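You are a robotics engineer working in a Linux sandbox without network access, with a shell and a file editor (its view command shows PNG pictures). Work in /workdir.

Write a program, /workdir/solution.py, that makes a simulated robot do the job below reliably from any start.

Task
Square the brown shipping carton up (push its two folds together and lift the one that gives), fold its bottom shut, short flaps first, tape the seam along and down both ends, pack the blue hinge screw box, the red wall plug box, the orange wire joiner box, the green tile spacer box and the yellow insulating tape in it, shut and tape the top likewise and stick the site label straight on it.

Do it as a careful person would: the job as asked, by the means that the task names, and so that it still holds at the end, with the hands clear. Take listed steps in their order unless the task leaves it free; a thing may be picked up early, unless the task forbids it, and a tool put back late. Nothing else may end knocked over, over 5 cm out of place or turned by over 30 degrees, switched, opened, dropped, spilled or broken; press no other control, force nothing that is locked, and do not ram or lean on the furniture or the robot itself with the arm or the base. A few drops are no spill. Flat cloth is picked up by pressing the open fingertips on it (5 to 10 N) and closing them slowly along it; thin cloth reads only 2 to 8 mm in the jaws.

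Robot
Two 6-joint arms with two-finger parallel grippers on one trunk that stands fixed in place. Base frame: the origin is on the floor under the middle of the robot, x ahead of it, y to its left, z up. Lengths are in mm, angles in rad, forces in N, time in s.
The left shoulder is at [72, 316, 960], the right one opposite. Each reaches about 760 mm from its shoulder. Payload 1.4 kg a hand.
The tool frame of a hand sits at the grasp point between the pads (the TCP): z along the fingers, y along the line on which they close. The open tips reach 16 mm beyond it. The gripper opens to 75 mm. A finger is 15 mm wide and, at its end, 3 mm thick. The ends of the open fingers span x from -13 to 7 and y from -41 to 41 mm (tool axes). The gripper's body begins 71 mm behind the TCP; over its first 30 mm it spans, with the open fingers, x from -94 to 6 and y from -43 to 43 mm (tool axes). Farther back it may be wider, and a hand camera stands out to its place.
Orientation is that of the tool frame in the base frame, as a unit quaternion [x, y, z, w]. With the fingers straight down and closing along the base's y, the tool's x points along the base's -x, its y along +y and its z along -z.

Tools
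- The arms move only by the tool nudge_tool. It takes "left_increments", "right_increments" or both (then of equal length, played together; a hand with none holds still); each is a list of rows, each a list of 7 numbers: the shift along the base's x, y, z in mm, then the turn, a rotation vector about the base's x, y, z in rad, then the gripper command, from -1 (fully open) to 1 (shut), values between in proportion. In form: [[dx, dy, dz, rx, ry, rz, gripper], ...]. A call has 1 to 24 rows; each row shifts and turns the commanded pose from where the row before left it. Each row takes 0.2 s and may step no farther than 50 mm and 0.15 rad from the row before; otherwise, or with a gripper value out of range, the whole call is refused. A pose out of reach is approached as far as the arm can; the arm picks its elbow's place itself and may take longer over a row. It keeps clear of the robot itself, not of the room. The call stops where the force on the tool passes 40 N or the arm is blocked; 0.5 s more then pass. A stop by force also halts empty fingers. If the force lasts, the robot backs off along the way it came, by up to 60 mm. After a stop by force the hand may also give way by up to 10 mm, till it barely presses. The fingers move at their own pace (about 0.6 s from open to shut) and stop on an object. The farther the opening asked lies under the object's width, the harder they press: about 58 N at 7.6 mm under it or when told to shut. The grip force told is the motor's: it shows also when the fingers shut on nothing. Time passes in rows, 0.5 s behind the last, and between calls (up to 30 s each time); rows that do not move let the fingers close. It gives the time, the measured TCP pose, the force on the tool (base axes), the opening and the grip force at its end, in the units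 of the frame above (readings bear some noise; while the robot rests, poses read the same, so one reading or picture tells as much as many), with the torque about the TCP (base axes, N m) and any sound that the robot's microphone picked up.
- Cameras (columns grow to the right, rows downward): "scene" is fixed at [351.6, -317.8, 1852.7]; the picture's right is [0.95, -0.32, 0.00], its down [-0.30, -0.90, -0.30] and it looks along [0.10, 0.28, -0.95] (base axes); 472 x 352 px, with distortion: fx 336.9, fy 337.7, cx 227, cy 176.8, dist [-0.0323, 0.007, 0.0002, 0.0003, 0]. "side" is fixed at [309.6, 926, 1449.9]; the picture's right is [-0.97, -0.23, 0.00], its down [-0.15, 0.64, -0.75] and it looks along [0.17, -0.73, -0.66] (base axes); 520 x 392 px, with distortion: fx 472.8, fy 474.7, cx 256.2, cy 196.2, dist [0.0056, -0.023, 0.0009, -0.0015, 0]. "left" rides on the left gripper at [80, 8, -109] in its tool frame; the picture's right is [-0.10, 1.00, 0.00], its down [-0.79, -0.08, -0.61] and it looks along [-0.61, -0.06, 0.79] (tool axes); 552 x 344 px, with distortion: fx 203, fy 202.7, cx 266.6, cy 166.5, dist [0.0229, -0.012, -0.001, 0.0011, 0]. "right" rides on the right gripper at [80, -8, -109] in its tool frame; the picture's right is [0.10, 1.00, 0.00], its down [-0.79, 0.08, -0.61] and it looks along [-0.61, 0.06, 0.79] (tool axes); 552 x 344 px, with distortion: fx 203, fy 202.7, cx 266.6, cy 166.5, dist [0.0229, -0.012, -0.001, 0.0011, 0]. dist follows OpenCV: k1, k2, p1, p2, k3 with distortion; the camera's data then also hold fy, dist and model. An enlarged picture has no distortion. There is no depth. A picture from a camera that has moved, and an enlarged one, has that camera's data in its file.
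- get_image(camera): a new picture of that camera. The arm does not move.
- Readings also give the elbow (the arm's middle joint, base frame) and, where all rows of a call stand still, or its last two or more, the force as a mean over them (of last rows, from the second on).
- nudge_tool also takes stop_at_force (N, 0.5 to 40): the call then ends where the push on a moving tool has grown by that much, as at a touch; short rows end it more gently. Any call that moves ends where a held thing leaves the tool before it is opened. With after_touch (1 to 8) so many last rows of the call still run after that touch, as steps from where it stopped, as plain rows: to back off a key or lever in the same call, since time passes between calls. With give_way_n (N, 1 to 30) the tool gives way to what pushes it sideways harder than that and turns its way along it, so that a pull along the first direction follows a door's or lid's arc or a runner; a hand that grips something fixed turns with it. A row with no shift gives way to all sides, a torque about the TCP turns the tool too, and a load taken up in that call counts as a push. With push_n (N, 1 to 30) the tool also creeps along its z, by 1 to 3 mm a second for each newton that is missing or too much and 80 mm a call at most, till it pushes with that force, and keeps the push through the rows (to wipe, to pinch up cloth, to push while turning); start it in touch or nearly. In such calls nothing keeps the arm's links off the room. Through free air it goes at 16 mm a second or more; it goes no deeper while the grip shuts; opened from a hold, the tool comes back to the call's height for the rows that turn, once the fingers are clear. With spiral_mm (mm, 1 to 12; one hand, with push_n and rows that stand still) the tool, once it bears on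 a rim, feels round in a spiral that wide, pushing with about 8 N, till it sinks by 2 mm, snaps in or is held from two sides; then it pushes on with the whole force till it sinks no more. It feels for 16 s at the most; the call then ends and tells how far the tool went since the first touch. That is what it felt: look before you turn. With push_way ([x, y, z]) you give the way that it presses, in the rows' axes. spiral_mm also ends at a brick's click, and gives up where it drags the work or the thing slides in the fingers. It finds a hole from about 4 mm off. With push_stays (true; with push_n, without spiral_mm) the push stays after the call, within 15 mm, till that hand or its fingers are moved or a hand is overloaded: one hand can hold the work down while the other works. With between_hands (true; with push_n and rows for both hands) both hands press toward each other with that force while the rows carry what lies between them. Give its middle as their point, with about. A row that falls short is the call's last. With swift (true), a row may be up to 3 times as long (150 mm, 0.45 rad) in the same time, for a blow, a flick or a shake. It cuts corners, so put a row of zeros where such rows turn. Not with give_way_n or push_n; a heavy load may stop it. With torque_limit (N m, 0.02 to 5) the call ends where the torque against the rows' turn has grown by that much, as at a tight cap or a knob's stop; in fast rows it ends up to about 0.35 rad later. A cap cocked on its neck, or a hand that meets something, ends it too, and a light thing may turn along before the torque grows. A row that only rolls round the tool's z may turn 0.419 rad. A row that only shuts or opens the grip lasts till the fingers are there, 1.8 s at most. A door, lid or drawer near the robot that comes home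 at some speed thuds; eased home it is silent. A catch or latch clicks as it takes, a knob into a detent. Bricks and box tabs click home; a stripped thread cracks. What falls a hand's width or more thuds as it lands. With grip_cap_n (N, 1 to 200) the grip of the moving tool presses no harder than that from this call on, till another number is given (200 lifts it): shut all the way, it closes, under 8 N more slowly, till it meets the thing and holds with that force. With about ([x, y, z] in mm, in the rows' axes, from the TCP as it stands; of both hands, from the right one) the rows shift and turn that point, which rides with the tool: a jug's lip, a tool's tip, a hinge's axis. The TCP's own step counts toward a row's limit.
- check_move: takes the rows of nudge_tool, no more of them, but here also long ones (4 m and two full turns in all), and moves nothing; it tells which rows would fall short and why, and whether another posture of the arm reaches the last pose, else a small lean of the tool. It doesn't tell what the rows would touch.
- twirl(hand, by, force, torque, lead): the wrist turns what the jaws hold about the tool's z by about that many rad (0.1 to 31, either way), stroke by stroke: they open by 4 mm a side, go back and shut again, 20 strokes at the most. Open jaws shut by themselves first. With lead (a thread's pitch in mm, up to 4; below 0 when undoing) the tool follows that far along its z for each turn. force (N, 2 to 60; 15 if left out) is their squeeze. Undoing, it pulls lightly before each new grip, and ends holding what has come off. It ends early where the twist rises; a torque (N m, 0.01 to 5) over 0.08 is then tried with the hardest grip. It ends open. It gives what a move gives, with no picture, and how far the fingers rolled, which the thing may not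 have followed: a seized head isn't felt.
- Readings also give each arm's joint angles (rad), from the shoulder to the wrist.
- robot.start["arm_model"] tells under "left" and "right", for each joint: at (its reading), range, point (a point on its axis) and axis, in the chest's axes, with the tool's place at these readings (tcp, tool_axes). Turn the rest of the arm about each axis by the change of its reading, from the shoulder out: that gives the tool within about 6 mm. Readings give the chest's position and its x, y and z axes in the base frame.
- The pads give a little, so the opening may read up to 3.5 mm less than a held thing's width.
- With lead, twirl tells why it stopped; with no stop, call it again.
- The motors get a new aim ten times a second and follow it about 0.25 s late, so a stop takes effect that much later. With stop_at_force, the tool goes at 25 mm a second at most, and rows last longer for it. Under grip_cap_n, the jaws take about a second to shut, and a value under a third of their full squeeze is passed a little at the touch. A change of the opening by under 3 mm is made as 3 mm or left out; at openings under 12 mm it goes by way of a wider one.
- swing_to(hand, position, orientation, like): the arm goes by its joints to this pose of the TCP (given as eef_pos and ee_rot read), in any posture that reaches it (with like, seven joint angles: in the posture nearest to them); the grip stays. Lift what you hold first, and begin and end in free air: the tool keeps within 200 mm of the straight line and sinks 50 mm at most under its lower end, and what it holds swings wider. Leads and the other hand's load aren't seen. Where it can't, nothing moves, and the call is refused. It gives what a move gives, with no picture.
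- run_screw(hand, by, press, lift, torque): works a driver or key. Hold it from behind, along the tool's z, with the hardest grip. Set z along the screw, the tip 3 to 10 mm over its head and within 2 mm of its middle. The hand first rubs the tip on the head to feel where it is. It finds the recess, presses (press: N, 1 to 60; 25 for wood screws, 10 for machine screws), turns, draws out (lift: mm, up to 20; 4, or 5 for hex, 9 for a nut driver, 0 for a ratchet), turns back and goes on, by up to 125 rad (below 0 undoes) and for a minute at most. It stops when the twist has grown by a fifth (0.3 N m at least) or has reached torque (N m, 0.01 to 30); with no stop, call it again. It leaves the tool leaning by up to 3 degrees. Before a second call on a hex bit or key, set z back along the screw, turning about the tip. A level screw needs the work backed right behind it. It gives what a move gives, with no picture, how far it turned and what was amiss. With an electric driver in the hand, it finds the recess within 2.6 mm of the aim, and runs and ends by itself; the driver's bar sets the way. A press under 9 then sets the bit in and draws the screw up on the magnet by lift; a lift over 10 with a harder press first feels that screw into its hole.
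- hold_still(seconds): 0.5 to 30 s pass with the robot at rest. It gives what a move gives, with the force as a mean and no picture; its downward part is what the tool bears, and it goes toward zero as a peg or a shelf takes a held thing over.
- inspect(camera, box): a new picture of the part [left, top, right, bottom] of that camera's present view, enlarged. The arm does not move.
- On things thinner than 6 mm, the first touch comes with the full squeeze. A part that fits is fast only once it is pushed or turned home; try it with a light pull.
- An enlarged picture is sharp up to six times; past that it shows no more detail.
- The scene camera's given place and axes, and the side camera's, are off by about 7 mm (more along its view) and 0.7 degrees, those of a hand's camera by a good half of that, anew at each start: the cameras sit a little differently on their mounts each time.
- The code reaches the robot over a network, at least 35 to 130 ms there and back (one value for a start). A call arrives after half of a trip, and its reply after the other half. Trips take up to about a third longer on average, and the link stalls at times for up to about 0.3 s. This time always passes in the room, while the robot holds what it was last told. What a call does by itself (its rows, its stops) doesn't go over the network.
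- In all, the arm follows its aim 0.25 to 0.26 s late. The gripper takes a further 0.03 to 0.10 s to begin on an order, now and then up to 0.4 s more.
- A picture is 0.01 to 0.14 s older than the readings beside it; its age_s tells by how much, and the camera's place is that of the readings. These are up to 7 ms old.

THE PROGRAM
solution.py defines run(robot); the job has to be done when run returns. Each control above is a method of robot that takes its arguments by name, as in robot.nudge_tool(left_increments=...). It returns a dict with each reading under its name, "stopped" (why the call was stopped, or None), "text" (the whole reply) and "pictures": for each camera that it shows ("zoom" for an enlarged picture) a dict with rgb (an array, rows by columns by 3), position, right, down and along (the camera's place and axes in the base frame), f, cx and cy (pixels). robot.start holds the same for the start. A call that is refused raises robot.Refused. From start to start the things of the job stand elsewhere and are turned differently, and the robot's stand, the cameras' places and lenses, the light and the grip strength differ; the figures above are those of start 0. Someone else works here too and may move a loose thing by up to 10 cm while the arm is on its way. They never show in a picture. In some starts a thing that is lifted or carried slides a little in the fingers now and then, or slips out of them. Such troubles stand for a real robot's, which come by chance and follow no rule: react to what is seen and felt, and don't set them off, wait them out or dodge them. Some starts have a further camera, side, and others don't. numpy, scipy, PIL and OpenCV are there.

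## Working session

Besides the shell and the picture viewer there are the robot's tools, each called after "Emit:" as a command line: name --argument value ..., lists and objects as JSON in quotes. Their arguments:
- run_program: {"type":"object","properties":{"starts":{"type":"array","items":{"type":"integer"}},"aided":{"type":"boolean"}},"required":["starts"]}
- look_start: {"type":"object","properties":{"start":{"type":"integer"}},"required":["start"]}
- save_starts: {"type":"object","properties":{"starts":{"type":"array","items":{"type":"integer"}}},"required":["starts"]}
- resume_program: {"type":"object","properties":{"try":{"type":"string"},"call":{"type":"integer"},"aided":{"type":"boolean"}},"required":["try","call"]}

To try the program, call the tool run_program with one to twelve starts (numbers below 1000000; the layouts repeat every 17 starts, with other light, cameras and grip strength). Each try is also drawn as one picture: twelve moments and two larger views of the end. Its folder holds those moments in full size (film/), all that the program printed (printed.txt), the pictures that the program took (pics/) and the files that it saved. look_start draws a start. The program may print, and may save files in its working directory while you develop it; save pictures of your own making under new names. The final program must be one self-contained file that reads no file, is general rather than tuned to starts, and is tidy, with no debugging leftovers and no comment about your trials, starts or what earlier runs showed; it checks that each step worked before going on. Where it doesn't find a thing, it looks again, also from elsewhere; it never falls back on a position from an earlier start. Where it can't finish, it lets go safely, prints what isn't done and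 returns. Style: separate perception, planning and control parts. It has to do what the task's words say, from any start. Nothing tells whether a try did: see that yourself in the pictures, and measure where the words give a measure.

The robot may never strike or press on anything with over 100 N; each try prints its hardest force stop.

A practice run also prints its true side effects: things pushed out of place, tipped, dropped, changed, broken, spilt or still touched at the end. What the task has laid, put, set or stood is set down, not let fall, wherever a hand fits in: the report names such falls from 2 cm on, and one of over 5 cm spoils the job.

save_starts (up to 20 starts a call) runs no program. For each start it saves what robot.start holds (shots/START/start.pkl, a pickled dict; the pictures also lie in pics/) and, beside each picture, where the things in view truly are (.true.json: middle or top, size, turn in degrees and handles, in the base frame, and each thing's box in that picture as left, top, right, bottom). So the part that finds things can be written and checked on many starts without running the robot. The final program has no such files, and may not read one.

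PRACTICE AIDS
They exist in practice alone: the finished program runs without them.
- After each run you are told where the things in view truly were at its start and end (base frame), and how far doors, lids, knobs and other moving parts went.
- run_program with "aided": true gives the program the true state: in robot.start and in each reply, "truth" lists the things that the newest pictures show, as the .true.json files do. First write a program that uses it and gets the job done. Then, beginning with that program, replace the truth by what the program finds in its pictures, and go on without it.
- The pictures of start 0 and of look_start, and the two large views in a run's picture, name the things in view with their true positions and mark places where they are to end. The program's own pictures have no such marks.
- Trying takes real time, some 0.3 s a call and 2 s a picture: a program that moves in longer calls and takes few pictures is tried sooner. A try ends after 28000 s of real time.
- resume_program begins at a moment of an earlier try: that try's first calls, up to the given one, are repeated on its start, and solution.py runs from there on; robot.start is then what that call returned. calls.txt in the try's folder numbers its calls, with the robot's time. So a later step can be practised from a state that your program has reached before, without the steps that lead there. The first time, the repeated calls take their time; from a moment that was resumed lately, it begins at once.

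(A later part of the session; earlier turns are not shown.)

```bash
cd /workdir && cat src/b_robot.py src/j_route.py src/c_things.py
```

```text
# ======================================================================================
# MODELS: the robot (each arm has six joints: yaw, three pitches, wrist swing, roll)
# ======================================================================================
HANDS = ('left', 'right')
SIDE = {'left': 1.0, 'right': -1.0}
OTHER = {'left': 'right', 'right': 'left'}
UPPER_ARM, FOREARM, FOREARM_BEND = 264.0, math.hypot(245, 60), math.atan2(60, 245)
WRIST_LINK, TCP_FROM_WRIST = 74.0, vec(44.0, 0, 166.3)
JOINT_LOW = vec(-2.57, -1.52, FOREARM_BEND + 0.12, -1.52, 0.1, -2.045)
JOINT_HIGH = vec(3.0, 2.04, 3.04, 1.52, 3.04, 2.045)
JOINT_STIFFNESS = vec(80, 80, 80, 10, 10, 10)  # N m / rad
TIP = vec(-2, 0, 16)                           # middle of the shut fingertips, in the tool frame
MOUNT = {'left': Pose((80.1, 7.9, -109.1), exp_rot((-0.4967, -0.5475, 1.6014))),
         'right': Pose((80.1, -7.9, -109.1), exp_rot((-0.5334, -0.484, 1.4153)))}
TRUNK = [Box(Pose((60, 0, 870)), (160, 800, 100)), Box(Pose((40, 0, 1100)), (100, 100, 500))]


def arm_base(hand):
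    return vec(60, 300 * SIDE[hand], 960)


def ideal_arm(hand, q):
    """A point on each joint's axis, each axis, and the tool pose, as the robot reckons them at joints q."""
    s = SIDE[hand]
    base = exp_rot(-s * q[0] * Z)
    upper, fore, link = (base @ exp_rot(pitch * Y) for pitch in np.cumsum(q[1:4]) - (0, math.pi / 2, math.pi / 2))
    shoulder = arm_base(hand) + 20 * base[:, 0]
    elbow = shoulder + UPPER_ARM * upper[:, 2]
    pitch = elbow + fore @ vec(245, 0, 60)
    wrist = pitch + WRIST_LINK * link[:, 0]
    R = link @ exp_rot(s * (q[4] - math.pi / 2) * Z) @ exp_rot(-s * q[5] * X) @ np.column_stack([-Z, Y, X])
    axes = np.array([-s * Z, base[:, 1], base[:, 1], base[:, 1], s * link[:, 2], -s * R[:, 2]])
    return np.array([arm_base(hand), shoulder, elbow, pitch, wrist, wrist]), axes, Pose(wrist + R @ TCP_FROM_WRIST, R)


def ideal_joints(hand, pose):
    """The inverse of ideal_arm; toward a pose that is too far, the arm is stretched straight."""
    s = SIDE[hand]
    wrist = pose.p - pose.R @ TCP_FROM_WRIST - arm_base(hand)
    yaw = math.atan2(wrist[1], wrist[0])
    R = exp_rot(-yaw * Z) @ pose.R
    pitch, swing, roll = math.atan2(-R[2, 2], R[0, 2]), math.asin(np.clip(R[1, 2], -1, 1)), math.atan2(R[1, 0], R[1, 1])
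    out, up = math.hypot(*wrist[:2]) - 20 - WRIST_LINK * math.cos(pitch), wrist[2] + WRIST_LINK * math.sin(pitch)
    bend = math.acos(np.clip((out ** 2 + up ** 2 - UPPER_ARM ** 2 - FOREARM ** 2) / (2 * UPPER_ARM * FOREARM), -1, 1))
    shoulder = math.atan2(out, up) - math.atan2(FOREARM * math.sin(bend), UPPER_ARM + FOREARM * math.cos(bend))
    elbow = bend + FOREARM_BEND
    return vec(-s * yaw, shoulder, elbow, wrap(pitch - shoulder - elbow + math.pi / 2, 2 * math.pi), math.pi / 2 + s * swing, -s * roll)


def joint_margin(q):
    return float(min(np.min(q - JOINT_LOW), np.min(JOINT_HIGH - q)))


@functools.lru_cache(maxsize=None)
def hand_balls(width):
    """Balls that outline the hand in its tool frame, at an opening in whole mm."""
    parts = []
    for s in (-1, 1):
        inner, outer = s * (width / 2 + 1.5), s * (width / 2 + 25)
        for tip, root in (((4, inner, 14), (4, inner, -68)), ((4, inner, 14), (4, outer, -60)),
                          ((-9, inner, 14), (-25, inner, -22)), ((-25, inner, -22), (-88, inner, -66)),
                          ((-9, inner, 14), (-40, outer, -62)), ((4, outer, -62), (-88, outer, -66))):
            parts.append(beads(tip, root, 1.5, 9))
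        parts += [beads((-4, s * 33, -84), (-84, s * 33, -84), 12, 16)]
    parts += [beads((x, -17, -84), (x, 17, -84), 12, 17) for x in (-4, -84)]
    parts += [beads((-44, 0, -110), (-44, 0, -166), 33, 20), beads((0, 0, -135), (80, 0, -130), 8, 12),
              beads((88, -8, -124), (88, 8, -124), 20, 16)]
    return np.vstack(parts)


class Arm:
    """An arm as it truly is: sagging, with joint zeros that are off (rad), on a stand that is off, with its camera."""

    def __init__(self, hand, zeros=0.0, stand_shift=0.0, stand_turn=0.0, mount=None):
        self.hand, self.zeros, self.mount = hand, zeros, mount or MOUNT[hand]
        turn = exp_rot(vec(-2 * SIDE[hand], -23, -4 * SIDE[hand]) / 1000 + stand_turn)
        self.stand = Pose().turned(turn, arm_base(hand)).moved(vec(5, 0, -2) + stand_shift)

    def unread(self, q):
        """By how much the joints stand beyond their readings."""
        wrist = 1.9 * math.sin(q[1] + q[2] + q[3])
        elbow = wrist + 5.2 * math.sin(q[1] + q[2] - FOREARM_BEND)
        shoulder = elbow + 8 * math.sin(q[1])
        return self.zeros + vec(0, 0.8 * shoulder, 1.1 * elbow, 2.5 * wrist, 0, 0) / 1000

    def tool(self, q):
        return self.stand * ideal_arm(self.hand, q + self.unread(q))[2]

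    def joints(self, pose):
        q = ideal_joints(self.hand, self.stand.inv() * pose)
        return q - self.unread(q)

    def margin(self, poses):
        return min(joint_margin(self.joints(pose)) for pose in poses)

    def balls(self, q, outline):
        """Balls round the arm's links and round the hand, whose outline is given in the tool frame."""
        (_, shoulder, elbow, pitch, wrist, _), axes, tool = ideal_arm(self.hand, q + self.unread(q))
        motor = wrist + 55 * SIDE[self.hand] * axes[4]
        bracket = elbow + 60 * exp_rot(-(math.pi / 2 - FOREARM_BEND) * axes[2]) @ unit(pitch - elbow)
        links = ((0.7 * shoulder + 0.3 * elbow, elbow, 46, 45), (elbow, bracket, 56, 30), (bracket, pitch, 56, 40), (elbow, pitch, 50, 60),
                 (pitch, motor, 40, 35), (wrist, motor, 36, 30))
        return placed(np.vstack([placed(outline, tool)] + [beads(*link) for link in links]), self.stand)

    def command(self, pose):
        """The aim to give the robot so that the soft arm rests at the pose while it exerts the pose's loads."""
        q = self.joints(pose)
        points, axes, _ = ideal_arm(self.hand, q)
        torque = sum(np.cross(axes, point - points) @ force / 1000 for force, point in pose.loads)
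        return ideal_arm(self.hand, np.clip(q + torque / JOINT_STIFFNESS, JOINT_LOW, JOINT_HIGH))[2]


# ======================================================================================
# PLANNING: clearance and free routes
# ======================================================================================
LEVER = vec(520, 520, 420, 280, 200, 90)  # mm that the hand moves, at most, for 1 rad of each joint
ROUTE_LOW, ROUTE_HIGH = vec(-1.4, -1, 0.45, -1.44, 0.3, -1.96), vec(1.4, 1.5, 2.7, 1.44, 2.84, 1.96)


class Obstacles:
    """Many boxes, measured against in one go."""

    def __init__(self, boxes):
        self.R = np.array([box.pose.R for box in boxes])
        self.p = np.array([box.pose.p for box in boxes])[:, None]
        self.half = np.array([box.half for box in boxes])[:, None]

    def clearance(self, balls):
        d = np.abs((balls[:, :3] - self.p) @ self.R) - self.half
        return float((np.sqrt((np.maximum(d, 0) ** 2).sum(-1)) + np.minimum(d.max(-1), 0) - balls[:, 3]).min())


def gap_between(a, b):
    return float((cdist(a[:, :3], b[:, :3]) - a[:, 3:] - b[:, 3]).min())


class Space:
    """What one arm, with the given outline of its hand, has to keep clear of."""

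    def __init__(self, arm, outline, boxes, other_arm=None):
        self.arm, self.outline, self.boxes, self.other_arm = arm, outline, boxes, other_arm
        self.obstacles = Obstacles(list(boxes) + TRUNK + [TABLE])

    def clearance(self, q):
        balls = self.arm.balls(q, self.outline)
        room = self.obstacles.clearance(balls)
        return room if self.other_arm is None else min(room, gap_between(balls, self.other_arm))

    def ease(self, pose, enough):
        """The clearance at a tool pose, up to `enough`, less a penalty where a joint is near its end."""
        q = self.arm.joints(pose)
        strain = max(0.0, 0.1 - joint_margin(q))
        return -100 * strain - 50 if strain > 0.1 else min(self.clearance(q), enough) - 100 * strain

    def route(self, start, goal, wanted=25.0):
        """Joint waypoints from start to goal; near a tight end the route only has to gain room."""
        ends = [(q, self.clearance(q)) for q in (start, goal)]
        rng = np.random.default_rng(1)

        def length(a, b):
            return norm((a - b) * LEVER)

        def reach(a, b):
            """The share of the straight way from a to b that is free."""
            t, last, whole = 0.0, 0.0, max(length(a, b), 1e-6)
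            while last < 1:
                q = a + t * (b - a)
                spare = self.clearance(q) - min([wanted] + [c - 2 + 0.05 * length(q, end) for end, c in ends])
                if spare < 0:
                    break
                t, last = min(1.0, t + max(8.0, 0.6 * spare) / whole), t
            return last

        def grow(tree, target):
            """Extends the tree's nearest branch toward the target; True when it gets there."""
            branch = tree[int(np.argmin(np.linalg.norm((np.array([b[-1] for b in tree]) - target) * LEVER, axis=1)))]
            share = reach(branch[-1], target)
            if share > 0:
                tree.append(branch + [branch[-1] + (share if share == 1 else 0.8 * share) * (target - branch[-1])])
            return share == 1

        def shortened(path):
            for _ in range(60):
                i, j = sorted(rng.integers(0, len(path) - 1, 2))
                whole = rng.random() < 0.5
                a, b = (path[i], path[j + 1]) if whole else (path[k] + rng.random() * (path[k + 1] - path[k]) for k in (i, j))
                if i < j and reach(a, b) == 1:
                    path = path[:i + 1] + ([] if whole else [a, b]) + path[j + 1:]
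            return path

        if reach(start, goal) == 1:
            return [goal]
        trees = [[[start]], [[goal]]]
        low, high = np.min([ROUTE_LOW, start, goal], 0), np.max([ROUTE_HIGH, start, goal], 0)
        above = [self.arm.joints(self.arm.tool(q).moved(up * Z).backed(back))
                 for up, back in ((70, 0), (50, 60), (150, 0), (130, 80)) for q in (start, goal)]
        for turn in range(1200):
            own, other = trees[turn % 2], trees[1 - turn % 2]
            centre = own[rng.integers(len(own))][-1] if rng.random() < 0.6 else start + rng.random() * (goal - start)
            target = above[turn] if turn < len(above) else centre + rng.normal(size=6) * rng.uniform(20, 130) / LEVER.clip(250)
            grow(own, np.clip(target, low, high))
            if grow(other, own[-1][-1]):
                return shortened(trees[0][-1] + trees[1][-1][-2::-1])[1:]
        require(wanted > 10, 'no free way for the %s arm' % self.arm.hand)
        return self.route(start, goal, wanted - 8)

    def poses(self, start, goal):
        """The route as tool poses, about a row apart."""
        poses = []
        for q in self.route(start, goal):
            a, b = self.arm.tool(start), self.arm.tool(q)
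            n = math.ceil(max(norm(a.p - b.p) / 36, a.angle_to(b) / 7, np.abs(q - start).max() / 0.14, 1))
            poses += [self.arm.tool(start + (q - start) * (i + 1) / n) for i in range(n)]
            start = q
        return poses

    def way_up(self, pose, rise):
        """Tool poses that lead up out of a narrow place, each as free as a small sidestep can make it."""
        rng, path = np.random.default_rng(2), [pose]
        while path[-1].p[2] < pose.p[2] + rise:
            above = path[-1].moved(12 * Z)
            steps = np.vstack([np.zeros(6), rng.normal(size=(50, 6)) * (2.5, 2.5, 0, 0.025, 0.025, 0.01)])
            trials = [(above.turned(exp_rot(step[3:]), above.p).moved(step[:3]), norm(step / (1, 1, 1, 0.01, 0.01, 0.01))) for step in steps]
            path.append(max(trials, key=lambda trial: self.ease(trial[0], 14) - 0.15 * trial[1])[0])
        return path

    def viewpoint(self, lens, points, normal, seed):
        """A tool pose from which the hand's camera has points on a face in plain sight, squarely and near."""
        rng, centre, found = np.random.default_rng(seed), points.mean(0), []
        for _ in range(4000):
            axes, way = heading(rng.uniform(15, 110), rng.uniform(-90, 90)), unit(normal + 0.5 * Z + 0.5 * rng.normal(size=3))
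            distance = rng.uniform(220, 480)
            pose = Pose(centre + distance * way - axes @ self.arm.mount.p, axes)
            view = lens.seen_from(pose * self.arm.mount)
            if view.inside(view.project(points), 15).all() and self.arm.margin([pose]) > 0.15:
                found.append((np.dot(way, normal) / math.sqrt(distance), len(found), pose))
        for _, _, pose in sorted(found, reverse=True):
            hidden = np.vstack([placed(self.outline[self.outline[:, 2] > -100], pose), self.other_arm])
            if self.clearance(self.arm.joints(pose)) > 30 and in_sight(pose * self.arm.mount.p, points, self.boxes, hidden).all():
                return pose
        raise Trouble('the %s hand has no place to look from' % self.arm.hand)


# ======================================================================================
# MODELS: the things of the job
# ======================================================================================
TABLE_Z = 740.0
TABLE = Box(Pose((600, 0, TABLE_Z - 50)), (900, 2000, 100))

CARD = 3.5                            # thickness of the carton's board
INNER_L, INNER_W = 120.0, 85.0        # from the carton's middle to the inside of its walls
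LONG_HINGE, SHORT_HINGE = 51.0, 47.0  # from the carton's middle to the flap creases
FLAP, TAPE = 86.0, 48.0               # their widths
HALF_L, HALF_W = INNER_L + CARD / 2, INNER_W + CARD / 2
TOP, END, FLANK = LONG_HINGE + CARD / 2, INNER_L + CARD, INNER_W + CARD
NEAR, FAR, LEFT, RIGHT = range(4)     # the walls and their flaps
INWARD = (X, -X, -Y, Y)
UP, FOLDED = (0, 0, 0, 0), (90, 90, 90, 90)
FLAT = -88.0                          # shear of the carton that is not yet squared up


class Carton(collections.namedtuple('Carton', 'x y yaw lying shear upper lower')):
    """The carton, resting at x, y. Its frame has x across the seam, y along it and z toward the upper flaps.

    The upper flaps are those that are worked on. Lying, the carton rests on its near wall and has them
    toward the robot. Shear is the slant of the short walls.
    """

    def but(self, **changes):
        return self._replace(**changes)

    def with_flaps(self, angles):
        return self.but(upper=tuple(angles.get(flap, angle) for flap, angle in enumerate(self.upper)))

    @property
    def depth(self):
        """From the middle down to the lower end."""
        return TOP if self.lower == FOLDED else LONG_HINGE + FLAP - 1

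    @property
    def ground(self):
        return level_pose(self.x, self.y, TABLE_Z, self.yaw)

    @property
    def pose(self):
        if self.lying:
            return self.ground * Pose((0, INNER_W * sin(self.shear), CARD + INNER_W * cos(self.shear)), rot(Y, -90))
        return self.ground.moved(self.depth * Z)

    def covers(self, point):
        """Whether a point is in the standing carton, or straight over or under it."""
        return bool(np.all(np.abs(self.ground.inv() * point)[:2] < (FLANK, END)))

    def boxes(self):
        pose, across, boxes = self.pose, rot(Z, self.shear) @ X, []
        walls = ((-INNER_W * across, -X, INNER_L, LONG_HINGE), (INNER_W * across, X, INNER_L, LONG_HINGE),
                 (INNER_L * Y, np.cross(Z, across), INNER_W, SHORT_HINGE), (-INNER_L * Y, np.cross(across, Z), INNER_W, SHORT_HINGE))
        for (middle, out, span, hinge), upper, lower in zip(walls, self.upper, self.lower):
            wall = pose * Pose(middle + out * CARD / 2, np.column_stack([out, np.cross(Z, out), Z]))
            boxes.append(Box(wall, (CARD, 2 * (span + CARD * cos(self.shear)), 2 * hinge)))
            for up, angle in ((1, upper), (-1, lower)):
                boxes.append(Box(wall * Pose(up * hinge * Z, rot(Y, -up * angle)) * Pose(up * FLAP / 2 * Z), (CARD, 2 * span - 5, FLAP)))
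        return boxes

    def tape(self):
        """Thin boxes for the tape that keeps a shut end shut."""
        parts = [((0, 0, TOP), (TAPE, 2 * END, 2))] + [((0, s * END, TOP - 30), (TAPE, 2, 60)) for s in (-1, 1)]
        shut = [up for up, flaps in ((1, self.upper), (-1, self.lower)) if flaps == FOLDED]
        return [Box(self.pose * Pose(vec(1, 1, up) * middle), size) for up in shut for middle, size in parts]


Goods = collections.namedtuple('Goods', 'name size colour round')  # a colour is (hue from, hue to, least saturation)
GOODS = (Goods('blue hinge screw box', (90, 52, 38), (105, 125, 100), False),
         Goods('red wall plug box', (95, 55, 40), (-10, 4, 100), False),
         Goods('orange wire joiner box', (75, 48, 36), (5, 16, 135), False),
         Goods('green tile spacer box', (85, 54, 34), (50, 95, 60), False),
         Goods('yellow insulating tape', (56, 56, 19), (18, 36, 135), True))

# The tape gun's frame sits in the middle of its handle: x toward the roller, z along the roll's axis.
GUN_Z, GUN_WEIGHT, GUN_RED = 769.0, 3.9, (-8, 7, 100)
HANDLE, HUB, HUB_RADIUS = (130, 22, 24), vec(123, 25.5, 26), 36.0
ROLLER, GUN_MASS_CENTRE, GUN_TOE = vec(231, -34, 0), vec(111, 14, 0), vec(241, -1, -29)
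GUN_BALLS = np.vstack([beads((-60, 0, 0), (60, 0, 0), 13, 12), beads(ROLLER - 20 * Z, ROLLER + 20 * Z, 12, 10),
                       beads((211, -26, -27), (66, 0, -27), 6, 12)] +
                      [np.column_stack([ring((*HUB[:2], z), 43)[::2], np.full(16, 14)]) for z in (-14, 14)])

# The label's frame has x along it, away from the free end that overhangs the feeder.
LABEL, LABEL_Z = (114, 76, 0.2), 815.0


class Room:
    """Where the things were last seen; packed goods in the carton's frame. What is in a hand or not yet found is left out."""

    def __init__(self):
        self.carton = self.gun = self.feeder = self.board = None
        self.goods, self.packed = {}, {}

    def boxes(self, without=()):
        boxes = [Box(pose, goods.size) for goods, pose in self.goods.items() if goods not in without]
        if self.carton and 'carton' not in without:
            boxes += self.carton.boxes() + [Box(self.carton.pose * pose, goods.size) for goods, pose in self.packed.items()]
        if self.gun and 'gun' not in without:
            boxes += [Box(self.gun, HANDLE), Box(self.gun * Pose((152, -14, 0)), (182, 66, 58))]
            boxes += [Box(self.gun * level_pose(*HUB[:2], 0, yaw), (110, 44, 58)) for yaw in (0, 45, 90, 135)]
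        if self.feeder and 'feeder' not in without:
            boxes.append(Box(self.feeder * Pose((28, 0, -39)), (120, 118, 75)))
        if self.board:
            boxes.append(Box(self.board * Pose(R=rot(Y, 30)) * Pose((10, 0, 150)), (20, 440, 300)))
        return boxes
```

```bash
cd /workdir && cat src/k_poses.py
```

```text
# ======================================================================================
# PLANNING: hand poses for the work on the carton (K is the carton's frame)
# ======================================================================================
SITE = vec(440, -15)  # where the carton stands while it is closed and packed: within both hands' reach
PARKED = vec(-1.45, -0.15, 1.75, 1.45, 1.57, 0)
READY = vec(-0.75, -0.1, 1.55, 1.2, 1.57, 0)
CALIBRATION_JOINTS = ((-0.46, 0.4, 2.04, 0.77, 0.91, 1.79), (0.0, 0.45, 1.3, 1.25, 1.57, 0.6), (0.72, 0.9, 1.01, 1.35, 1.53, 0.38),
                      (0.63, 0.98, 0.8, 1.32, 1.46, -1.27), (0.82, 0.19, 2.36, -0.29, 1.53, -1.87),
                      (0.54, -0.22, 2.79, -0.29, 1.66, -1.88), (-0.86, 0.46, 1.86, 1.18, 0.79, -0.49))
CORNER = vec(5, 0, 16)  # the shut fingertips' corner on the camera's side
END_FLAP = {'left': LEFT, 'right': RIGHT}


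def touch(frame, point, axes, force=(0, 0, 0), tip=TIP):
    """The tool pose that has `tip` at a point and pushes there with a force; all three are given in the frame."""
    return (frame * Pose(vec(*point) - axes @ tip, axes)).pushing(frame.R @ force, frame * point)


def wobble(attempt, size):
    """A small level shift that differs from one attempt to the next, so that a retry does not repeat a near miss."""
    return size * vec(cos(125 * attempt), sin(125 * attempt), 0) if attempt else 0 * Z


def flap_axes(flap, angle):
    """A flap's direction from its crease, and the normal of its outer face."""
    return cos(angle) * Z + sin(angle) * INWARD[flap], sin(angle) * Z - cos(angle) * INWARD[flap]


def on_flap(flap, angle, out, gap=0.0, y=0.0):
    """The point `out` from a flap's crease and `gap` off its middle layer."""
    crease = LONG_HINGE * Z - HALF_W * INWARD[flap] if flap in (NEAR, FAR) else SHORT_HINGE * Z - HALF_L * INWARD[flap]
    way, normal = flap_axes(flap, angle)
    return crease + out * way + gap * normal + y * Y


def flat_site(room, arms):
    """Where to square the flat carton up: within both arms' reach, clear of the other things, and little moved."""
    now, boxes = room.carton, room.boxes(without=('carton',))
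    everything, fixtures = Obstacles(boxes), Obstacles(room.boxes(without=('carton', *GOODS)))
    left, right = (Space(arms[hand], hand_balls(0), boxes) for hand in HANDS)
    rim = [(x, y, 12) for x, y in ((-137, -290), (137, -290), (137, 130), (-137, 130))]
    outline = np.vstack([beads(a, b, 4, 15) for a, b in zip(rim, rim[1:] + rim[:1])])

    def cost(carton):
        sliding = [(placed(outline, now.ground.blend(carton.ground, t)), 15 * t - 5) for t in (0.5, 1)]
        fixed, loose = (max(0, max(wanted - things.clearance(balls) for balls, wanted in sliding)) for things in (fixtures, everything))
        eases = (left.ease(wedge(carton, -150, 10), 6), left.ease(before_top_flap(carton.but(shear=0).pose), 6),
                 right.ease(at_right_fold(carton, -301, 10), 6))
        return 5 * fixed + loose + 4 * (18 - sum(eases)) + 0.5 * abs(carton.x - 485) + 0.2 * abs(carton.y - SITE[1]) + 2 * abs(carton.yaw)

    best = min((now.but(x=x, y=y, yaw=yaw) for x in range(445, 516, 14) for y in range(-45, 130, 14) for yaw in (-8, 0, 8)), key=cost)
    return now if cost(now) < cost(best) + 30 else best


def on_flat_carton(carton, hand, height, force=(0, 0, 0)):
    """A fingertip on one of the flat carton's two upper panels."""
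    spot = vec(0, 50, 10) if hand == 'left' else vec(0, -180, 13)
    return touch(carton.ground, spot + height * Z, heading(72, -25 * SIDE[hand]), force)


def wedge(carton, x, z, force=(0, 0, 0)):
    """The left fingertips, pointing in between the flat carton's two layers of flaps."""
    return touch(carton.ground, (x, -25, z), tool_axes((1, 0, -1.1), Y), force)


def at_right_fold(carton, y, z, force=(0, 0, 0), lean=0.2):
    return touch(carton.ground, (-30, y, z), tool_axes((0.1, lean, -1), -X), force)


def raising_wall(carton, angle, force=(0, 0, 0)):
    """The right fingertips behind the right wall, which has been raised by that angle."""
    y, z = -120 + min(angle, 90) / 15 - 155 * cos(angle) - 6 * sin(angle), 155 * sin(angle) - 2
    return at_right_fold(carton, y, z, force, lean=0.2 + min(angle, 100) / 180)


def on_top_flap(K, bend):
    """The left hand's grip on the lying carton's topmost flap, which is bent up by that angle."""
    grip = Pose(on_flap(FAR, 0, FLAP - 18), tool_axes((0, -sin(52), -cos(52)), Y))
    return K * grip.turned(rot(Y, bend), on_flap(FAR, 0, 0))


def astride_top_flap(K):
    return Pose(on_top_flap(K, 0).p + 3 * Z, on_top_flap(K, 25).R)


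def before_top_flap(K):
    return astride_top_flap(K).moved(42 * K.R[:, 2] + 14 * Z)


def tipping_up(carton):
    """The left hand's way that lifts the lying carton by its topmost flap and stands it on the site."""
    K, edge, path = carton.pose, vec(-FLANK, 0, -carton.depth), []
    for angle, lift, t in ((9, 2, 0), (18, 8, 0), (30, 15, 0.4), (45, 15, 0.7), (60, 15, 1), (70, 10, 1), (80, 4, 1), (90, 0, 1)):
        R = rot(Z, (1 - t) * carton.yaw) @ rot(Y, angle - 90)
        foot = (1 - t) * (K * edge) + t * vec(SITE[0] - FLANK, SITE[1], 0)
        hand = on_top_flap(Pose(vec(*foot[:2], TABLE_Z + lift) - R @ edge, R), max(25 - angle, 8 * cos(angle)))
        path.append(hand.pushing(1.2 * Z if lift else 0 * Z, hand.p))
    return path


def on_standing_flap(carton, hand):
    """A grip from above on the upright short flap at a hand's end."""
    return carton.pose * Pose(on_flap(END_FLAP[hand], 0, FLAP - 14), heading(70, carton.shear))


def on_end_wall(K, hand, x, z, gap=0.0, press=0.0, lift=0.0, pitch=8):
    """A fingertip on the wall at a hand's end; it does not slip as long as it is nearly level."""
    s = SIDE[hand]
    return touch(K, (x, s * (END + gap), z), heading(pitch, -68 * s, -90 * s), (0, -s * press, lift), vec(-3, 0, 16))


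def stopping(K, hand, gap=0.0, press=0.0):
    """A fingertip that keeps the carton from sliding toward it."""
    return on_end_wall(K, hand, 0, 35, gap, press, pitch=15)


def on_short_flap(K, hand, angle, gap=2.0, push=0.0):
    """A fingertip on the short flap at a hand's end; it stays nearly level, so as not to slip, while the flap is steep."""
    flap, pitch = END_FLAP[hand], np.interp(angle, (0, 45, 70, 90, 120), (8, 12, 40, 60, 75))
    force = -push * (flap_axes(flap, min(angle, 90))[1] + 0.3 * Z)
    return touch(K, on_flap(flap, angle, 70 - angle / 13, gap), heading(pitch, -72 * SIDE[hand]), force, CORNER)


def folding_short_flap(K, hand, angle):
    """One hand folds its short flap to an angle while the other keeps the carton from sliding away."""
    push = min(1 + angle / 4, 3.8 + angle / 60)
    return {hand: on_short_flap(K, hand, angle, push=push), OTHER[hand]: stopping(K, OTHER[hand], press=max(0, push * cos(angle)))}


def bridging(K, height, press=0.0):
    """The right hand laid over both short flaps, to hold them down with its fingertips and its back edge."""
    point = vec(-47, 60, SHORT_HINGE + CARD / 2 + height)
    axes = rot(Z, 15) @ rot(Y, -10) @ heading(48, 90, 180)
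    return touch(K, point, axes, -press / 2 * Z, vec(-13, 0, 16)).pushing(-press / 2 * Z, K * (point - 100 * Y))


def on_far_flap_end(K, angle, bending=False):
    """The left hand's pinch on the end of the far flap; bending it, the hand pushes nearly straight down."""
    way, normal = flap_axes(FAR, angle)
    across = 6.4 * min(1, 0.3 + angle / 10)
    force = -across * normal - min(9, across * cos(angle) / max(sin(angle), 0.01)) * way if bending else 0 * Z
    return touch(K, on_flap(FAR, angle, 55, y=HALF_L - 35), tool_axes(-sin(65) * Y - cos(65) * way, -way), force, vec(0, 0, 16))


def on_far_flap(K, angle, gap=3.0, press=0.0):
    return touch(K, on_flap(FAR, angle, 62, gap, -30), heading(55, 70, 90), -press * Z, CORNER)


def on_near_flap(K, angle, gap=3.0, press=0.0):
    point = on_flap(NEAR, angle, 72 - angle / 15, gap, angle / 3 - 5)
    return touch(K, point, heading(35, -45), -press * flap_axes(NEAR, angle)[1], CORNER)


PALM_OPENING = 60


def palm(K, x, y, azimuth, height=0.0, force=(0, 0, 0)):
    """The flat of the left hand's lower finger on the closed flaps."""
    tip = vec(-3, -PALM_OPENING / 2 - 3, 16)
    pose = touch(K, (x, y, TOP + height), heading(19, azimuth, 90), tip=tip)
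    return pose.pushing(K.R @ force, pose * (tip - 15 * Z))


# ======================================================================================
# PLANNING: the tape gun and the label
# ======================================================================================
GUN_GRIP = vec(-29, 0, -3)  # where on its handle the gun is taken
LABEL_GRIP = -40.0


def gun_grip(gun):
    return gun * Pose(GUN_GRIP, heading(90))


def opening_for_gun(room, gun):
    """As wide as the things beside the gun's handle allow."""
    others = Obstacles(room.boxes(without=('gun',)))
    return next((width for width in (44, 40, 36) if others.clearance(placed(hand_balls(width), gun_grip(gun))) > 8), 32)


def gun_place(room, gun):
    """Where to put the gun back: where it lay, or a little aside where that leaves the hand more room."""
    others = Obstacles(room.boxes(without=('gun',)))

    def ease(place):
        return min(20, others.clearance(placed(hand_balls(44), gun_grip(place))), others.clearance(placed(GUN_BALLS, place)))

    return max((gun * Pose(aside * Y) for aside in range(-18, 19, 3)), key=lambda place: ease(place) - norm(place.p - gun.p) / 4)


def hoisting_gun(gun):
    """The right hand's way that lifts the lightly held handle, so that the gun swings down to hang from it."""
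    steps = ((3, 34, 90), (10, 94, 85), (16, 164, 75), (25, 224, 65), (50, 294, 55), (90, 304, 30), (130, 314, 2))
    return [gun * Pose(GUN_GRIP + (ahead, 5, up), heading(pitch)) for ahead, up, pitch in steps]


def lowering_gun(home, held, angle, height=0.0, borne=1.8):
    """The right hand's pose that has the gun standing on its toe at an angle; less and less, as it swings back."""
    pivot = (held.inv() * vec(-3, 0, 8))[0] * X
    point = home.turned(rot(home.R[:, 1], angle), home * GUN_TOE) * pivot + height * Z
    steep = 68 - deg(math.atan2(held.R[0, 0], held.R[2, 0]))
    axes = heading(90 + (steep - 90) * angle / 68, home.yaw)
    return Pose(point - axes @ (held * pivot), axes).pushing(borne * Z, point)


def rolling(K, held, y, z, lean, force=(0, 0, 0), azimuth=0.0, skew=0.0):
    """The right hand's pose that has the gun's roller over the seam at y, z; its handle leans to the right, and back by `skew`."""
    gun = touch(K, (0, y, z), rot(Y, -skew) @ rot(Z, azimuth) @ rot(X, lean) @ rot(Y, 90), force, ROLLER)
    tool = gun * held.inv()
    return Pose(tool.p, tool.R, gun.loads)


def left_end_skew(space, K, held):
    """The skew that leaves the right arm the most reach and the most room while the gun runs up the left end."""
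    def ease(skew):
        joints = [space.arm.joints(rolling(K, held, END + y, TOP + z, 3, azimuth=5, skew=skew)) for y, z in ((35, -46), (12, -16))]
        return min(min(space.clearance(q), 100 * joint_margin(q)) for q in joints)

    return max(range(-9, 18, 2), key=ease)


def label_place(K):
    return K * level_pose(-41, 0, TOP, 90)


def on_label_end(label, x, z, azimuth, pitch=18.0, back=0.0):
    """The right hand's pinch on the label's free end."""
    return touch(label, (x, 0, z), heading(pitch, azimuth, 90), tip=vec(-3, 0, 16 + back))


def label_approach(space, feeder, place):
    """The pitch and the azimuth of the right hand that leave it room and reach at the feeder and at the carton."""
    def ease(way):
        pitch, azimuth = way
        poses = [on_label_end(feeder, LABEL_GRIP, z, azimuth, pitch, back) for z, back in ((0, 35), (0, 0), (110, 0))]
        poses += [on_label_end(place, x, z, azimuth, pitch) for x, z in ((-27, 90), (-40, 9), (-120, 40))]
        return min(space.ease(pose, 12) for pose in poses) - (pitch - 18) / 5 - abs(azimuth) / 20

    return max(itertools.product((18, 22, 26, 30, 35, 45), range(-40, 51, 10)), key=ease)


def on_label(label, x, y, z, press=0.0):
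    return touch(label, (x, y, z), heading(50, -140), -press * Z)


# ======================================================================================
# PLANNING: packing
# ======================================================================================
FLOOR = 2 * CARD - TOP  # height of the carton's floor in its frame
SPARE = 8               # by how much the fingers open to let go
HOVER = 70              # from how far the hand takes its last look at a thing
# The boxes lie two by two on the floor; the roll lies on either pair. Each spot is x, y and the height of what is under it.
SPOTS = dict(zip(GOODS, ([(46, -70, 0)], [(-30, -68, 0)], [(46, 34, 0)], [(-29, 35, 0)], [(8, 15, 36), (8, -40, 40), (8, -60, 40)])))

# grip: the tool in the thing's frame; pick: the tool's pose; places: where the thing may go
Taking = collections.namedtuple('Taking', 'ease grip pick places')


def slots(goods):
    """The poses, in the carton's frame, that a thing may be packed in."""
    return [level_pose(x, y, FLOOR + under + goods.size[2] / 2, 90) for x, y, under in SPOTS[goods]]


def goods_balls(goods):
    length, width, height = goods.size
    if goods.round:
        return np.column_stack([ring((0, 0, 0), (length - height) / 2)[::3], np.full(11, height / 2)])
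    ends = corners(vec(length, width, height) - 8)
    return np.vstack([beads(a, b, 4, 15) for a, b in zip(ends[:4], ends[4:])])


def grips(goods):
    """Ways to hold a thing across its width, from above, each with how awkward it is."""
    height = goods.size[2]
    for tilt, along in itertools.product((-3, 0, 5, 10, 15, 20, 25, 30, 40, 50), (0,) if goods.round else (-26, -13, 0, 13, 26)):
        rise = max(height / 2 - 3 - tilt / 10, 20 - height / 2 + 6 * sin(abs(tilt)))
        yield abs(tilt) / 15 + abs(along) / 20, Pose((along, 0, rise), heading(90 - tilt, 180))


def setting_down(space, goods, grip, places):
    """The easiest tool pose that sets a thing down at one of the places, if need be tipped on its lower edge; its ease and the place."""
    poses = [((place * Pose(R=rot(X, lean))).moved(goods.size[1] / 2 * sin(abs(lean)) * Z) * grip, lean, place)
             for place in places for lean in (0, -6, 6, -12, 12, -18, 18)]
    return max(((pose, space.ease(pose, 7) - abs(lean) / 12, place) for pose, lean, place in poses), key=lambda way: way[1])


def plan_taking(arm, room, goods, places):
    """Of the grips that suit setting a thing down at one of the places, the best for taking it from where it lies."""
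    boxes, lying = room.boxes(without=(goods,)), room.goods[goods]
    picking, placing = Space(arm, hand_balls(75), boxes), Space(arm, hand_balls(goods.size[1] + SPARE), boxes)
    options = [(setting_down(placing, goods, grip, places)[1], strain, grip) for strain, grip in grips(goods)]
    least, plans = max(option[0] for option in options) - 4, []
    for place_ease, strain, grip in options:
        for turn, lean in itertools.product(range(0, 360, 20 if goods.round else 180), (0, -8, 8, -16, 16, -24, 24)):
            if place_ease > least:
                pick = lying * Pose(R=rot(Z, turn) @ rot(X, lean)) * grip
                lowest = min((pick * vec(-3, side, 16))[2] for side in (-39, 39))
                pick = pick.moved(max(0, TABLE_Z + 4 - lowest) * Z)
                ease = min(picking.ease(pick, 7), picking.ease(pick.backed(HOVER), 7)) - lean ** 2 / (20 if goods.round else 80)
                plans.append((ease + place_ease - strain, Taking(ease, grip, pick, places)))
    return max(plans, key=lambda plan: plan[0])[1]


def clearing(room, goods):
    """Poses at a free spot of the table near the left arm, where a thing can be set down to take it anew."""
    others = Obstacles(room.boxes(without=(goods,)))
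    spots = [vec(x, y, TABLE_Z + goods.size[2] / 2) for x in range(390, 560, 20) for y in range(220, 420, 20)]
    spot = max(spots, key=lambda spot: min(105, others.clearance(np.append(spot, 0)[None])) - norm(spot[:2] - (440, 300)) / 20)
    return [level_pose(*spot, yaw) for yaw in (180, 150, 210)]


def plan_packing(arm, room, goods):
    """How to take a thing, and where to put it: in the carton or, if no grip suits that, nearer on the table."""
    direct = plan_taking(arm, room, goods, [room.carton.pose * slot for slot in slots(goods)])
    roundabout = direct if direct.ease > 0 else plan_taking(arm, room, goods, clearing(room, goods))
    plan = roundabout if roundabout.ease > direct.ease + 3 else direct
    require(plan.ease > -20, 'the %s is out of reach' % goods.name)
    return plan
```

```bash
cd /workdir && cat src/z_dev.py; cat ov lg
```

```text
# ---- development layer (never part of the final program) ----
import glob, io, os, pickle, sys, time, traceback
np.set_printoptions(precision=0, suppress=True, linewidth=220)
_LOG = open('log.txt', 'w')
SLOW = RENUMBER = None; TRIES = 4
LAST_STEP, SNAP, SNAP_CAMS, ASSIST, FORCE = 99, None, ('side',), set(), set()
def log(*a):
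    print(*a, file=_LOG); _LOG.flush()
def fmt(v, k=0): return '(' + ' '.join('%.*f' % (k, x) for x in v) + ')'
def cfmt(c): return 'none' if c is None else '%s%s y%.1f s%.0f %s' % ('L' if c.lying else 'S', fmt(c[:2]), c.yaw, c.shear, fmt(c.upper))
def where():
    fr = sys._getframe(2)
    while fr.f_back and (fr.f_code.co_name in ('go', 'go_on', 'shift', 'settle', 'travel', 'roll', 'stand_back', 'dab', 'move', 'play', 'grip', 'picture', 'chart', 'look', 'see', 'call', '<listcomp>', '<dictcomp>') or fr.f_code.co_name.startswith('_')):
        last = fr.f_code.co_name; fr = fr.f_back
    return '%s:%d' % (fr.f_code.co_name, fr.f_lineno - fr.f_code.co_firstlineno)
def true_carton(T, top):
    f = T.get('carton')
    if not f: return None
    walls = sorted((t for k, t in T.items() if k.endswith(' wall')), key=lambda t: -t['n'])
    now = 2 if not walls else walls[0]['now'] if 'back' not in walls[0]['name'] else 180 - walls[0]['now']
    shear, yaw, lying = (90 - now if top else now - 90), wrap(f['yaw'] + 90, 180), f['tilt'] < 45 or f['tilt'] > 135
    if lying: d = vec(0, -2 * INNER_W * sin(shear) if top else 0, 0)
    else: d = vec(INNER_W * cos(shear) + CARD / 2, INNER_W * sin(shear), 0) * (-1 if top else 1)
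    p = f['centre'] + rot(Z, yaw) @ d
    names = ('back', 'front', 'left', 'right') if top else ('front', 'back', 'left', 'right')
    upper = tuple(T.get('carton %s %s flap' % (n, 'top' if top else 'bottom'), {}).get('now', 0) for n in names)
    return Carton(p[0], p[1], yaw, lying, FLAT if shear < -85 else shear, upper, FOLDED if top else UP)

class Spy:
    def __init__(self, robot):
        self._r = robot; self.start = robot.start; self.Refused = robot.Refused
        self.n = self.moved_at = 0; self.truth = {}; self.w = None; self.shown = ''; self.hist = []; self.busy = False
        self._take(robot.start)
    def _take(self, r):
        for t in r.get('truth', []): self.truth[t['name'].replace('brown shipping ', '')] = dict(t, n=self.n)
    def top(self):
        T = self.truth
        return bool(self.w and self.w.room.carton and self.w.room.carton.lower == FOLDED)
    def carton(self, top=None): return true_carton(self.truth, self.top() if top is None else top)
    def __getattr__(self, name):
        f = getattr(self._r, name)
        def call(**kw):
            r = f(**kw); self.n += 1; self._take(r); at = where()
            self.hist.append((self.n, name, at, kw, {k: v for k, v in r.items() if k != 'pictures'}))
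            if name in ('nudge_tool', 'hold_still'):
                self.moved_at = self.n; A = self.w.arms; s = ''
                extra = [l for l in r['text'].split('\n') if not l.startswith(('left_', 'right_', 'chest', 'time_s')) and 'joints allow' not in l and 'stops so far' not in l]
                for h in HANDS:
                    if h + '_increments' in kw:
                        P = A.model[h].tool(np.delete(np.array(r[h + '_joint angles'], float), 2))
                        s += ' %s%s e%s F%s w%.1f' % (h[0].upper(), fmt(P * TIP), fmt(P * TIP - A.goal[h] * TIP), fmt(r[h + '_wrist_force']), r[h + '_grip_width'])
                c = self.carton(); t = self.truth.get('carton')
                c = c and cfmt(c) + (' tilt%d' % t['tilt'] if t['tilt'] not in (0, 90, 180) else '')
                log('#%d %s%s%s' % (self.n, at, s, ' | ' + c if c and c != self.shown else ''), *extra); self.shown = c
            return r
        return call
    def snap(self, name, cam='side', at=None, size=520):
        if cam not in self.start['pictures'] and cam not in self.cams: cam = 'scene'
        if cam in HANDS: p = self.get_image(camera=cam)['pictures'][cam]; v = View(p, self.w.eyes.place(cam))
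        else:
            at = vec(*self.w.room.carton[:2], 850) if at is None else at
            p = self.inspect(camera=cam, box=View(self.cams[cam]).window(corners((size * .6,) * 3) + at))['pictures']['zoom']
            v = View(p, self.w.eyes.scene if cam == 'scene' else None)
        cv2.imwrite('s%04d_%s_%s.png' % (self.n, name.replace(':', '-'), cam), p['rgb'][..., ::-1])
        return v

def _dump(obj, name):
    class P(pickle.Pickler):
        def persistent_id(self, o):
            if o is SPY: return 'robot'
            if isinstance(o, type) and globals().get(o.__name__) is o: return o.__name__
    import copyreg
    def enc(o):
        if o is SPY: return ('@robot',)
        if isinstance(o, tuple) and hasattr(o, '_fields'): return ('@nt', type(o).__name__, [enc(x) for x in o])
        if isinstance(o, tuple): return ('@t', [enc(x) for x in o])
        if isinstance(o, list): return [enc(x) for x in o]
        if isinstance(o, dict): return ('@d', [(enc(k), enc(v)) for k, v in o.items()])
        if globals().get(type(o).__name__) is type(o):
            if id(o) in memo: return ('@ref', id(o))
            memo[id(o)] = o
            return ('@o', type(o).__name__, id(o), {k: enc(v) for k, v in o.__dict__.items()})
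        return o
    memo = {}
    pickle.dump(enc(obj), open(name, 'wb'))
def _load(name, robot=None):
    memo = {}
    def dec(o):
        if isinstance(o, list): return [dec(x) for x in o]
        if not isinstance(o, tuple): return o
        if o[0] == '@robot': return robot
        if o[0] == '@nt': return globals()[o[1]](*dec(o[2]))
        if o[0] == '@t': return tuple(dec(o[1]))
        if o[0] == '@d': return {dec(k): dec(v) for k, v in o[1]}
        if o[0] == '@ref': return memo[o[1]]
        x = memo[o[2]] = object.__new__(globals()[o[1]]); x.__dict__.update({k: dec(v) for k, v in o[3].items()}); return x
    return dec(pickle.load(open(name, 'rb')))
def _key(r): return '%.1f_%d' % (r['time_s'], round(1000 * sum(abs(x) for h in HANDS for x in r[h + '_joint angles'])))

_picture = Eyes.picture
def _pic(self, camera, points=None):
    v = _picture(self, camera, points)
    _dump(dict(view=v, truth=SPY.truth, balls=self.hidden(), tools={h: self.body.read(h) for h in HANDS}, room=SPY.w.room, guesses=SPY.w.guesses,
               widths={h: self.body.width(h) for h in HANDS}), 'p%04d_%s_%s.pkl' % (SPY.n, where().split(':')[0], camera))
    return v
Eyes.picture = _pic
FITS = []; _fit = fit_carton
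def fit_carton(*a, **k):
    r = _fit(*a, **k); FITS.append(r[1]); return r
_carton = Eyes.carton
def _see_carton(self, guesses, *a, **k):
    try: c = _carton(self, guesses, *a, **k)
    except Trouble:
        if 'carton' not in ASSIST: raise
        c = None
    t = SPY.carton(c.lower == FOLDED if c else guesses[0].lower == FOLDED)
    log('   SEEN', cfmt(c), ' TRUE', cfmt(t), 'fits', fmt(FITS[:4], 2), len(FITS), '%.2f' % max(FITS)); FITS.clear()
    if t and min(t.upper) > 85: t = t.but(upper=FOLDED)
    if t and c and (norm(np.subtract(c[:2], t[:2])) > 8 or abs(c.yaw - t.yaw) > 2.5 or abs(c.shear - t.shear) > 4 or np.abs(np.subtract(c.upper, t.upper))[:2 if min(t.upper[:2]) > 35 else 4].max() > 10 or c.lying != t.lying):
        log('   !! carton seen wrongly'); c = None if 'carton' in ASSIST else c
    return c or t
Eyes.carton = _see_carton
_move = Arms.move
def _moved(self, goals, **k):
    at = where(); legs = [goals]
    if SLOW and re.search(SLOW, at) and sys._getframe(2).f_code.co_name != 'travel':
        G = {h: g if isinstance(g, list) else [g] for h, g in goals.items()}
        legs = [{h: g[min(i, len(g) - 1)] for h, g in G.items()} for i in range(max(map(len, G.values())))]
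    for leg in legs:
        try: _move(self, leg, **k)
        finally:
            if SNAP and re.search(SNAP, at):
                for cam in SNAP_CAMS: SPY.snap(at, cam)
Arms.move = _moved
_require = require
def require(c, why):
    if not c: log('   !! TROUBLE at', where(), why)
    _require(c, why)
def report_things(w):
    T = SPY.truth; s = []
    for g, p in w.room.goods.items():
        t = T.get(g.name)
        if t: s.append('%s %s %.0f' % (g.name[:3], fmt(p.p - t['centre']), wrap(p.yaw - t['yaw'], 180)))
    t = T.get('red tape gun')
    if t and w.room.gun: s.append('gun %s %.1f' % (fmt((w.room.gun * vec(90, 17, 0)) - t['centre']), wrap(w.room.gun.yaw - t['yaw'])))
    t = T.get('site label')
    if t and w.room.feeder: s.append('label %s %.1f' % (fmt(w.room.feeder.p - t['centre']), wrap(w.room.feeder.yaw - t['yaw'] - 90)))
    log('   THINGS', ', '.join(s), '| carton', cfmt(w.room.carton), 'TRUE', cfmt(SPY.carton()), '| board', w.room.board and fmt(w.room.board.p))
def after_step(w, i):
    if i == 0: report_things(w)
def before_all(w): pass
def _traced(i, step):
    def act(w):
        _dump((i, SPY.moved_at, w, SPY.truth, SPY.cams), 'ck_%s.pkl' % _key(w.arms.reply))
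        log('== %d %s (resume at %d, t=%.0f)' % (i, step.name, SPY.moved_at, w.arms.reply['time_s']))
        try: step.act(w)
        except Trouble as e: log('   !! step failed:', e); SPY.snap('fail', 'side'); raise
        after_step(w, i)
    return step._replace(act=act)
def run(robot):
    global SPY
    SPY = Spy(robot); first = 0; t0 = time.process_time()
    found = sorted(glob.glob('/workdir/runs/*/ck_%s.pkl' % _key(robot.start)), key=os.path.getmtime) if robot.start['time_s'] > 0.5 else []
    if found:
        first, SPY.n, w, T, SPY.cams = _load(found[0], SPY); SPY.truth = dict(T, **SPY.truth); SPY.moved_at = SPY.n; log('resumed from', found[0])
    else:
        w = Work(SPY); SPY.cams = {k: v for k, v in robot.start['pictures'].items() if k not in HANDS}
    SPY.w = w; i = first; w.room.__dict__.setdefault('packed', {}); w.__dict__.setdefault('attempt', 0); w.__dict__.setdefault('untaped', ('right', 'left'))
    if RENUMBER and found: first = i = RENUMBER
    try:
        before_all(w)
        for i, step in enumerate(STEPS):
            if first <= i <= LAST_STEP:
                if i in FORCE or (found and i == first): FORCE.discard(i); once = [False]; step = step._replace(done=lambda w, d=step.done, once=once: once.pop() if once else d(w))
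                w.carry_out(_traced(i, step), TRIES)
        w.stand_back(); _dump((min(LAST_STEP, i) + 1, SPY.moved_at, w, SPY.truth, SPY.cams), 'ck_%s.pkl' % _key(w.arms.reply))
        log('== end (resume at %d)' % SPY.moved_at); print('reached the end, cpu %.0f' % (time.process_time() - t0))
    except Trouble as e:
        log('GAVE UP', e); print('gave up at', i, STEPS[i].name, e)
    except Exception:
        log(traceback.format_exc()); print(traceback.format_exc().splitlines()[-1])
    pickle.dump(SPY.hist, open('hist.pkl', 'wb'))
#!/usr/bin/env python3
"""ov run: troubles, repeated steps and notes of each start"""
import sys,glob,re,os
for d in sorted(glob.glob('/workdir/runs/%s*'%sys.argv[1]),key=lambda s:int(s.split('start')[1])):
    L=open(d+'/log.txt').read().split('\n'); out=[]; step=None; last=''; n=0
    for i,l in enumerate(L):
        m=re.match(r'== (\d+) .*resume at (\d+)',l); c=re.match(r'#(\d+) (\S+)',l)
        if c: n=c.group(1); last=c.group(2)
        if m:
            if m.group(1)==step: out.append('%s: again @%s'%(step,m.group(2)))
            step=m.group(1)
        elif 'seen wrongly' in l: out.append('%s: #%s %s'%(step,n,L[i-1].strip().split(' fits')[0].replace('-0 ','0 ')))
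        elif 'TROUBLE' in l: out.append('%s: #%s %s'%(step,n,l.split('TROUBLE at')[1].strip()))
        elif 'step failed' in l and 'TROUBLE' not in L[i-1]: out.append('%s: #%s %s'%(step,n,l.strip()[3:]))
        elif l.startswith(('GAVE','== end','Traceback')): out.append(l)
        elif c:
            x=re.sub(r'.*w\d+\.\d( \| [LS]\([^)]*\) y\S+ s\S+ \([^)]*\)( tilt\d+)?)?','',l).strip()
            x=re.sub(r'heard: (rip|snap|, )+$','',x)
            if x and x!=l: out.append('%s: #%s %s %s'%(step,n,last,x[:110]))
    print('##',os.path.basename(d)); 
    for o in out[:int(sys.argv[2]) if len(sys.argv)>2 else 14]: print('  ',o)
#!/usr/bin/env python3
"""lg [run|-] [first step] [last step] [regex]: the log of a run"""
import sys,glob,re,os
a=sys.argv[1:]+[None]*4
runs=sorted(glob.glob('/workdir/runs/*'),key=lambda s:(int(os.path.basename(s).split('_')[0]),s))
if a[0] in(None,'-'): a[0]=os.path.basename(runs[-1]).split('_')[0]
n,_,st=a[0].partition('_')
for r in runs:
    b=os.path.basename(r)
    if int(b.split('_')[0])!=int(n) or (st and b.split('start')[1]!=st): continue
    print('#####',b); step=-1; lo=int(a[1] or -1); hi=int(a[2] or (a[1] if a[1] else 99))
    for l in open(r+'/log.txt'):
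        m=re.match(r'== (\d+)',l)
        if m: step=int(m.group(1))
        if lo<=step<=hi and re.search(a[3] or '',l): print(l.rstrip().replace('-0 ','0 ').replace('-0)','0)'))
```

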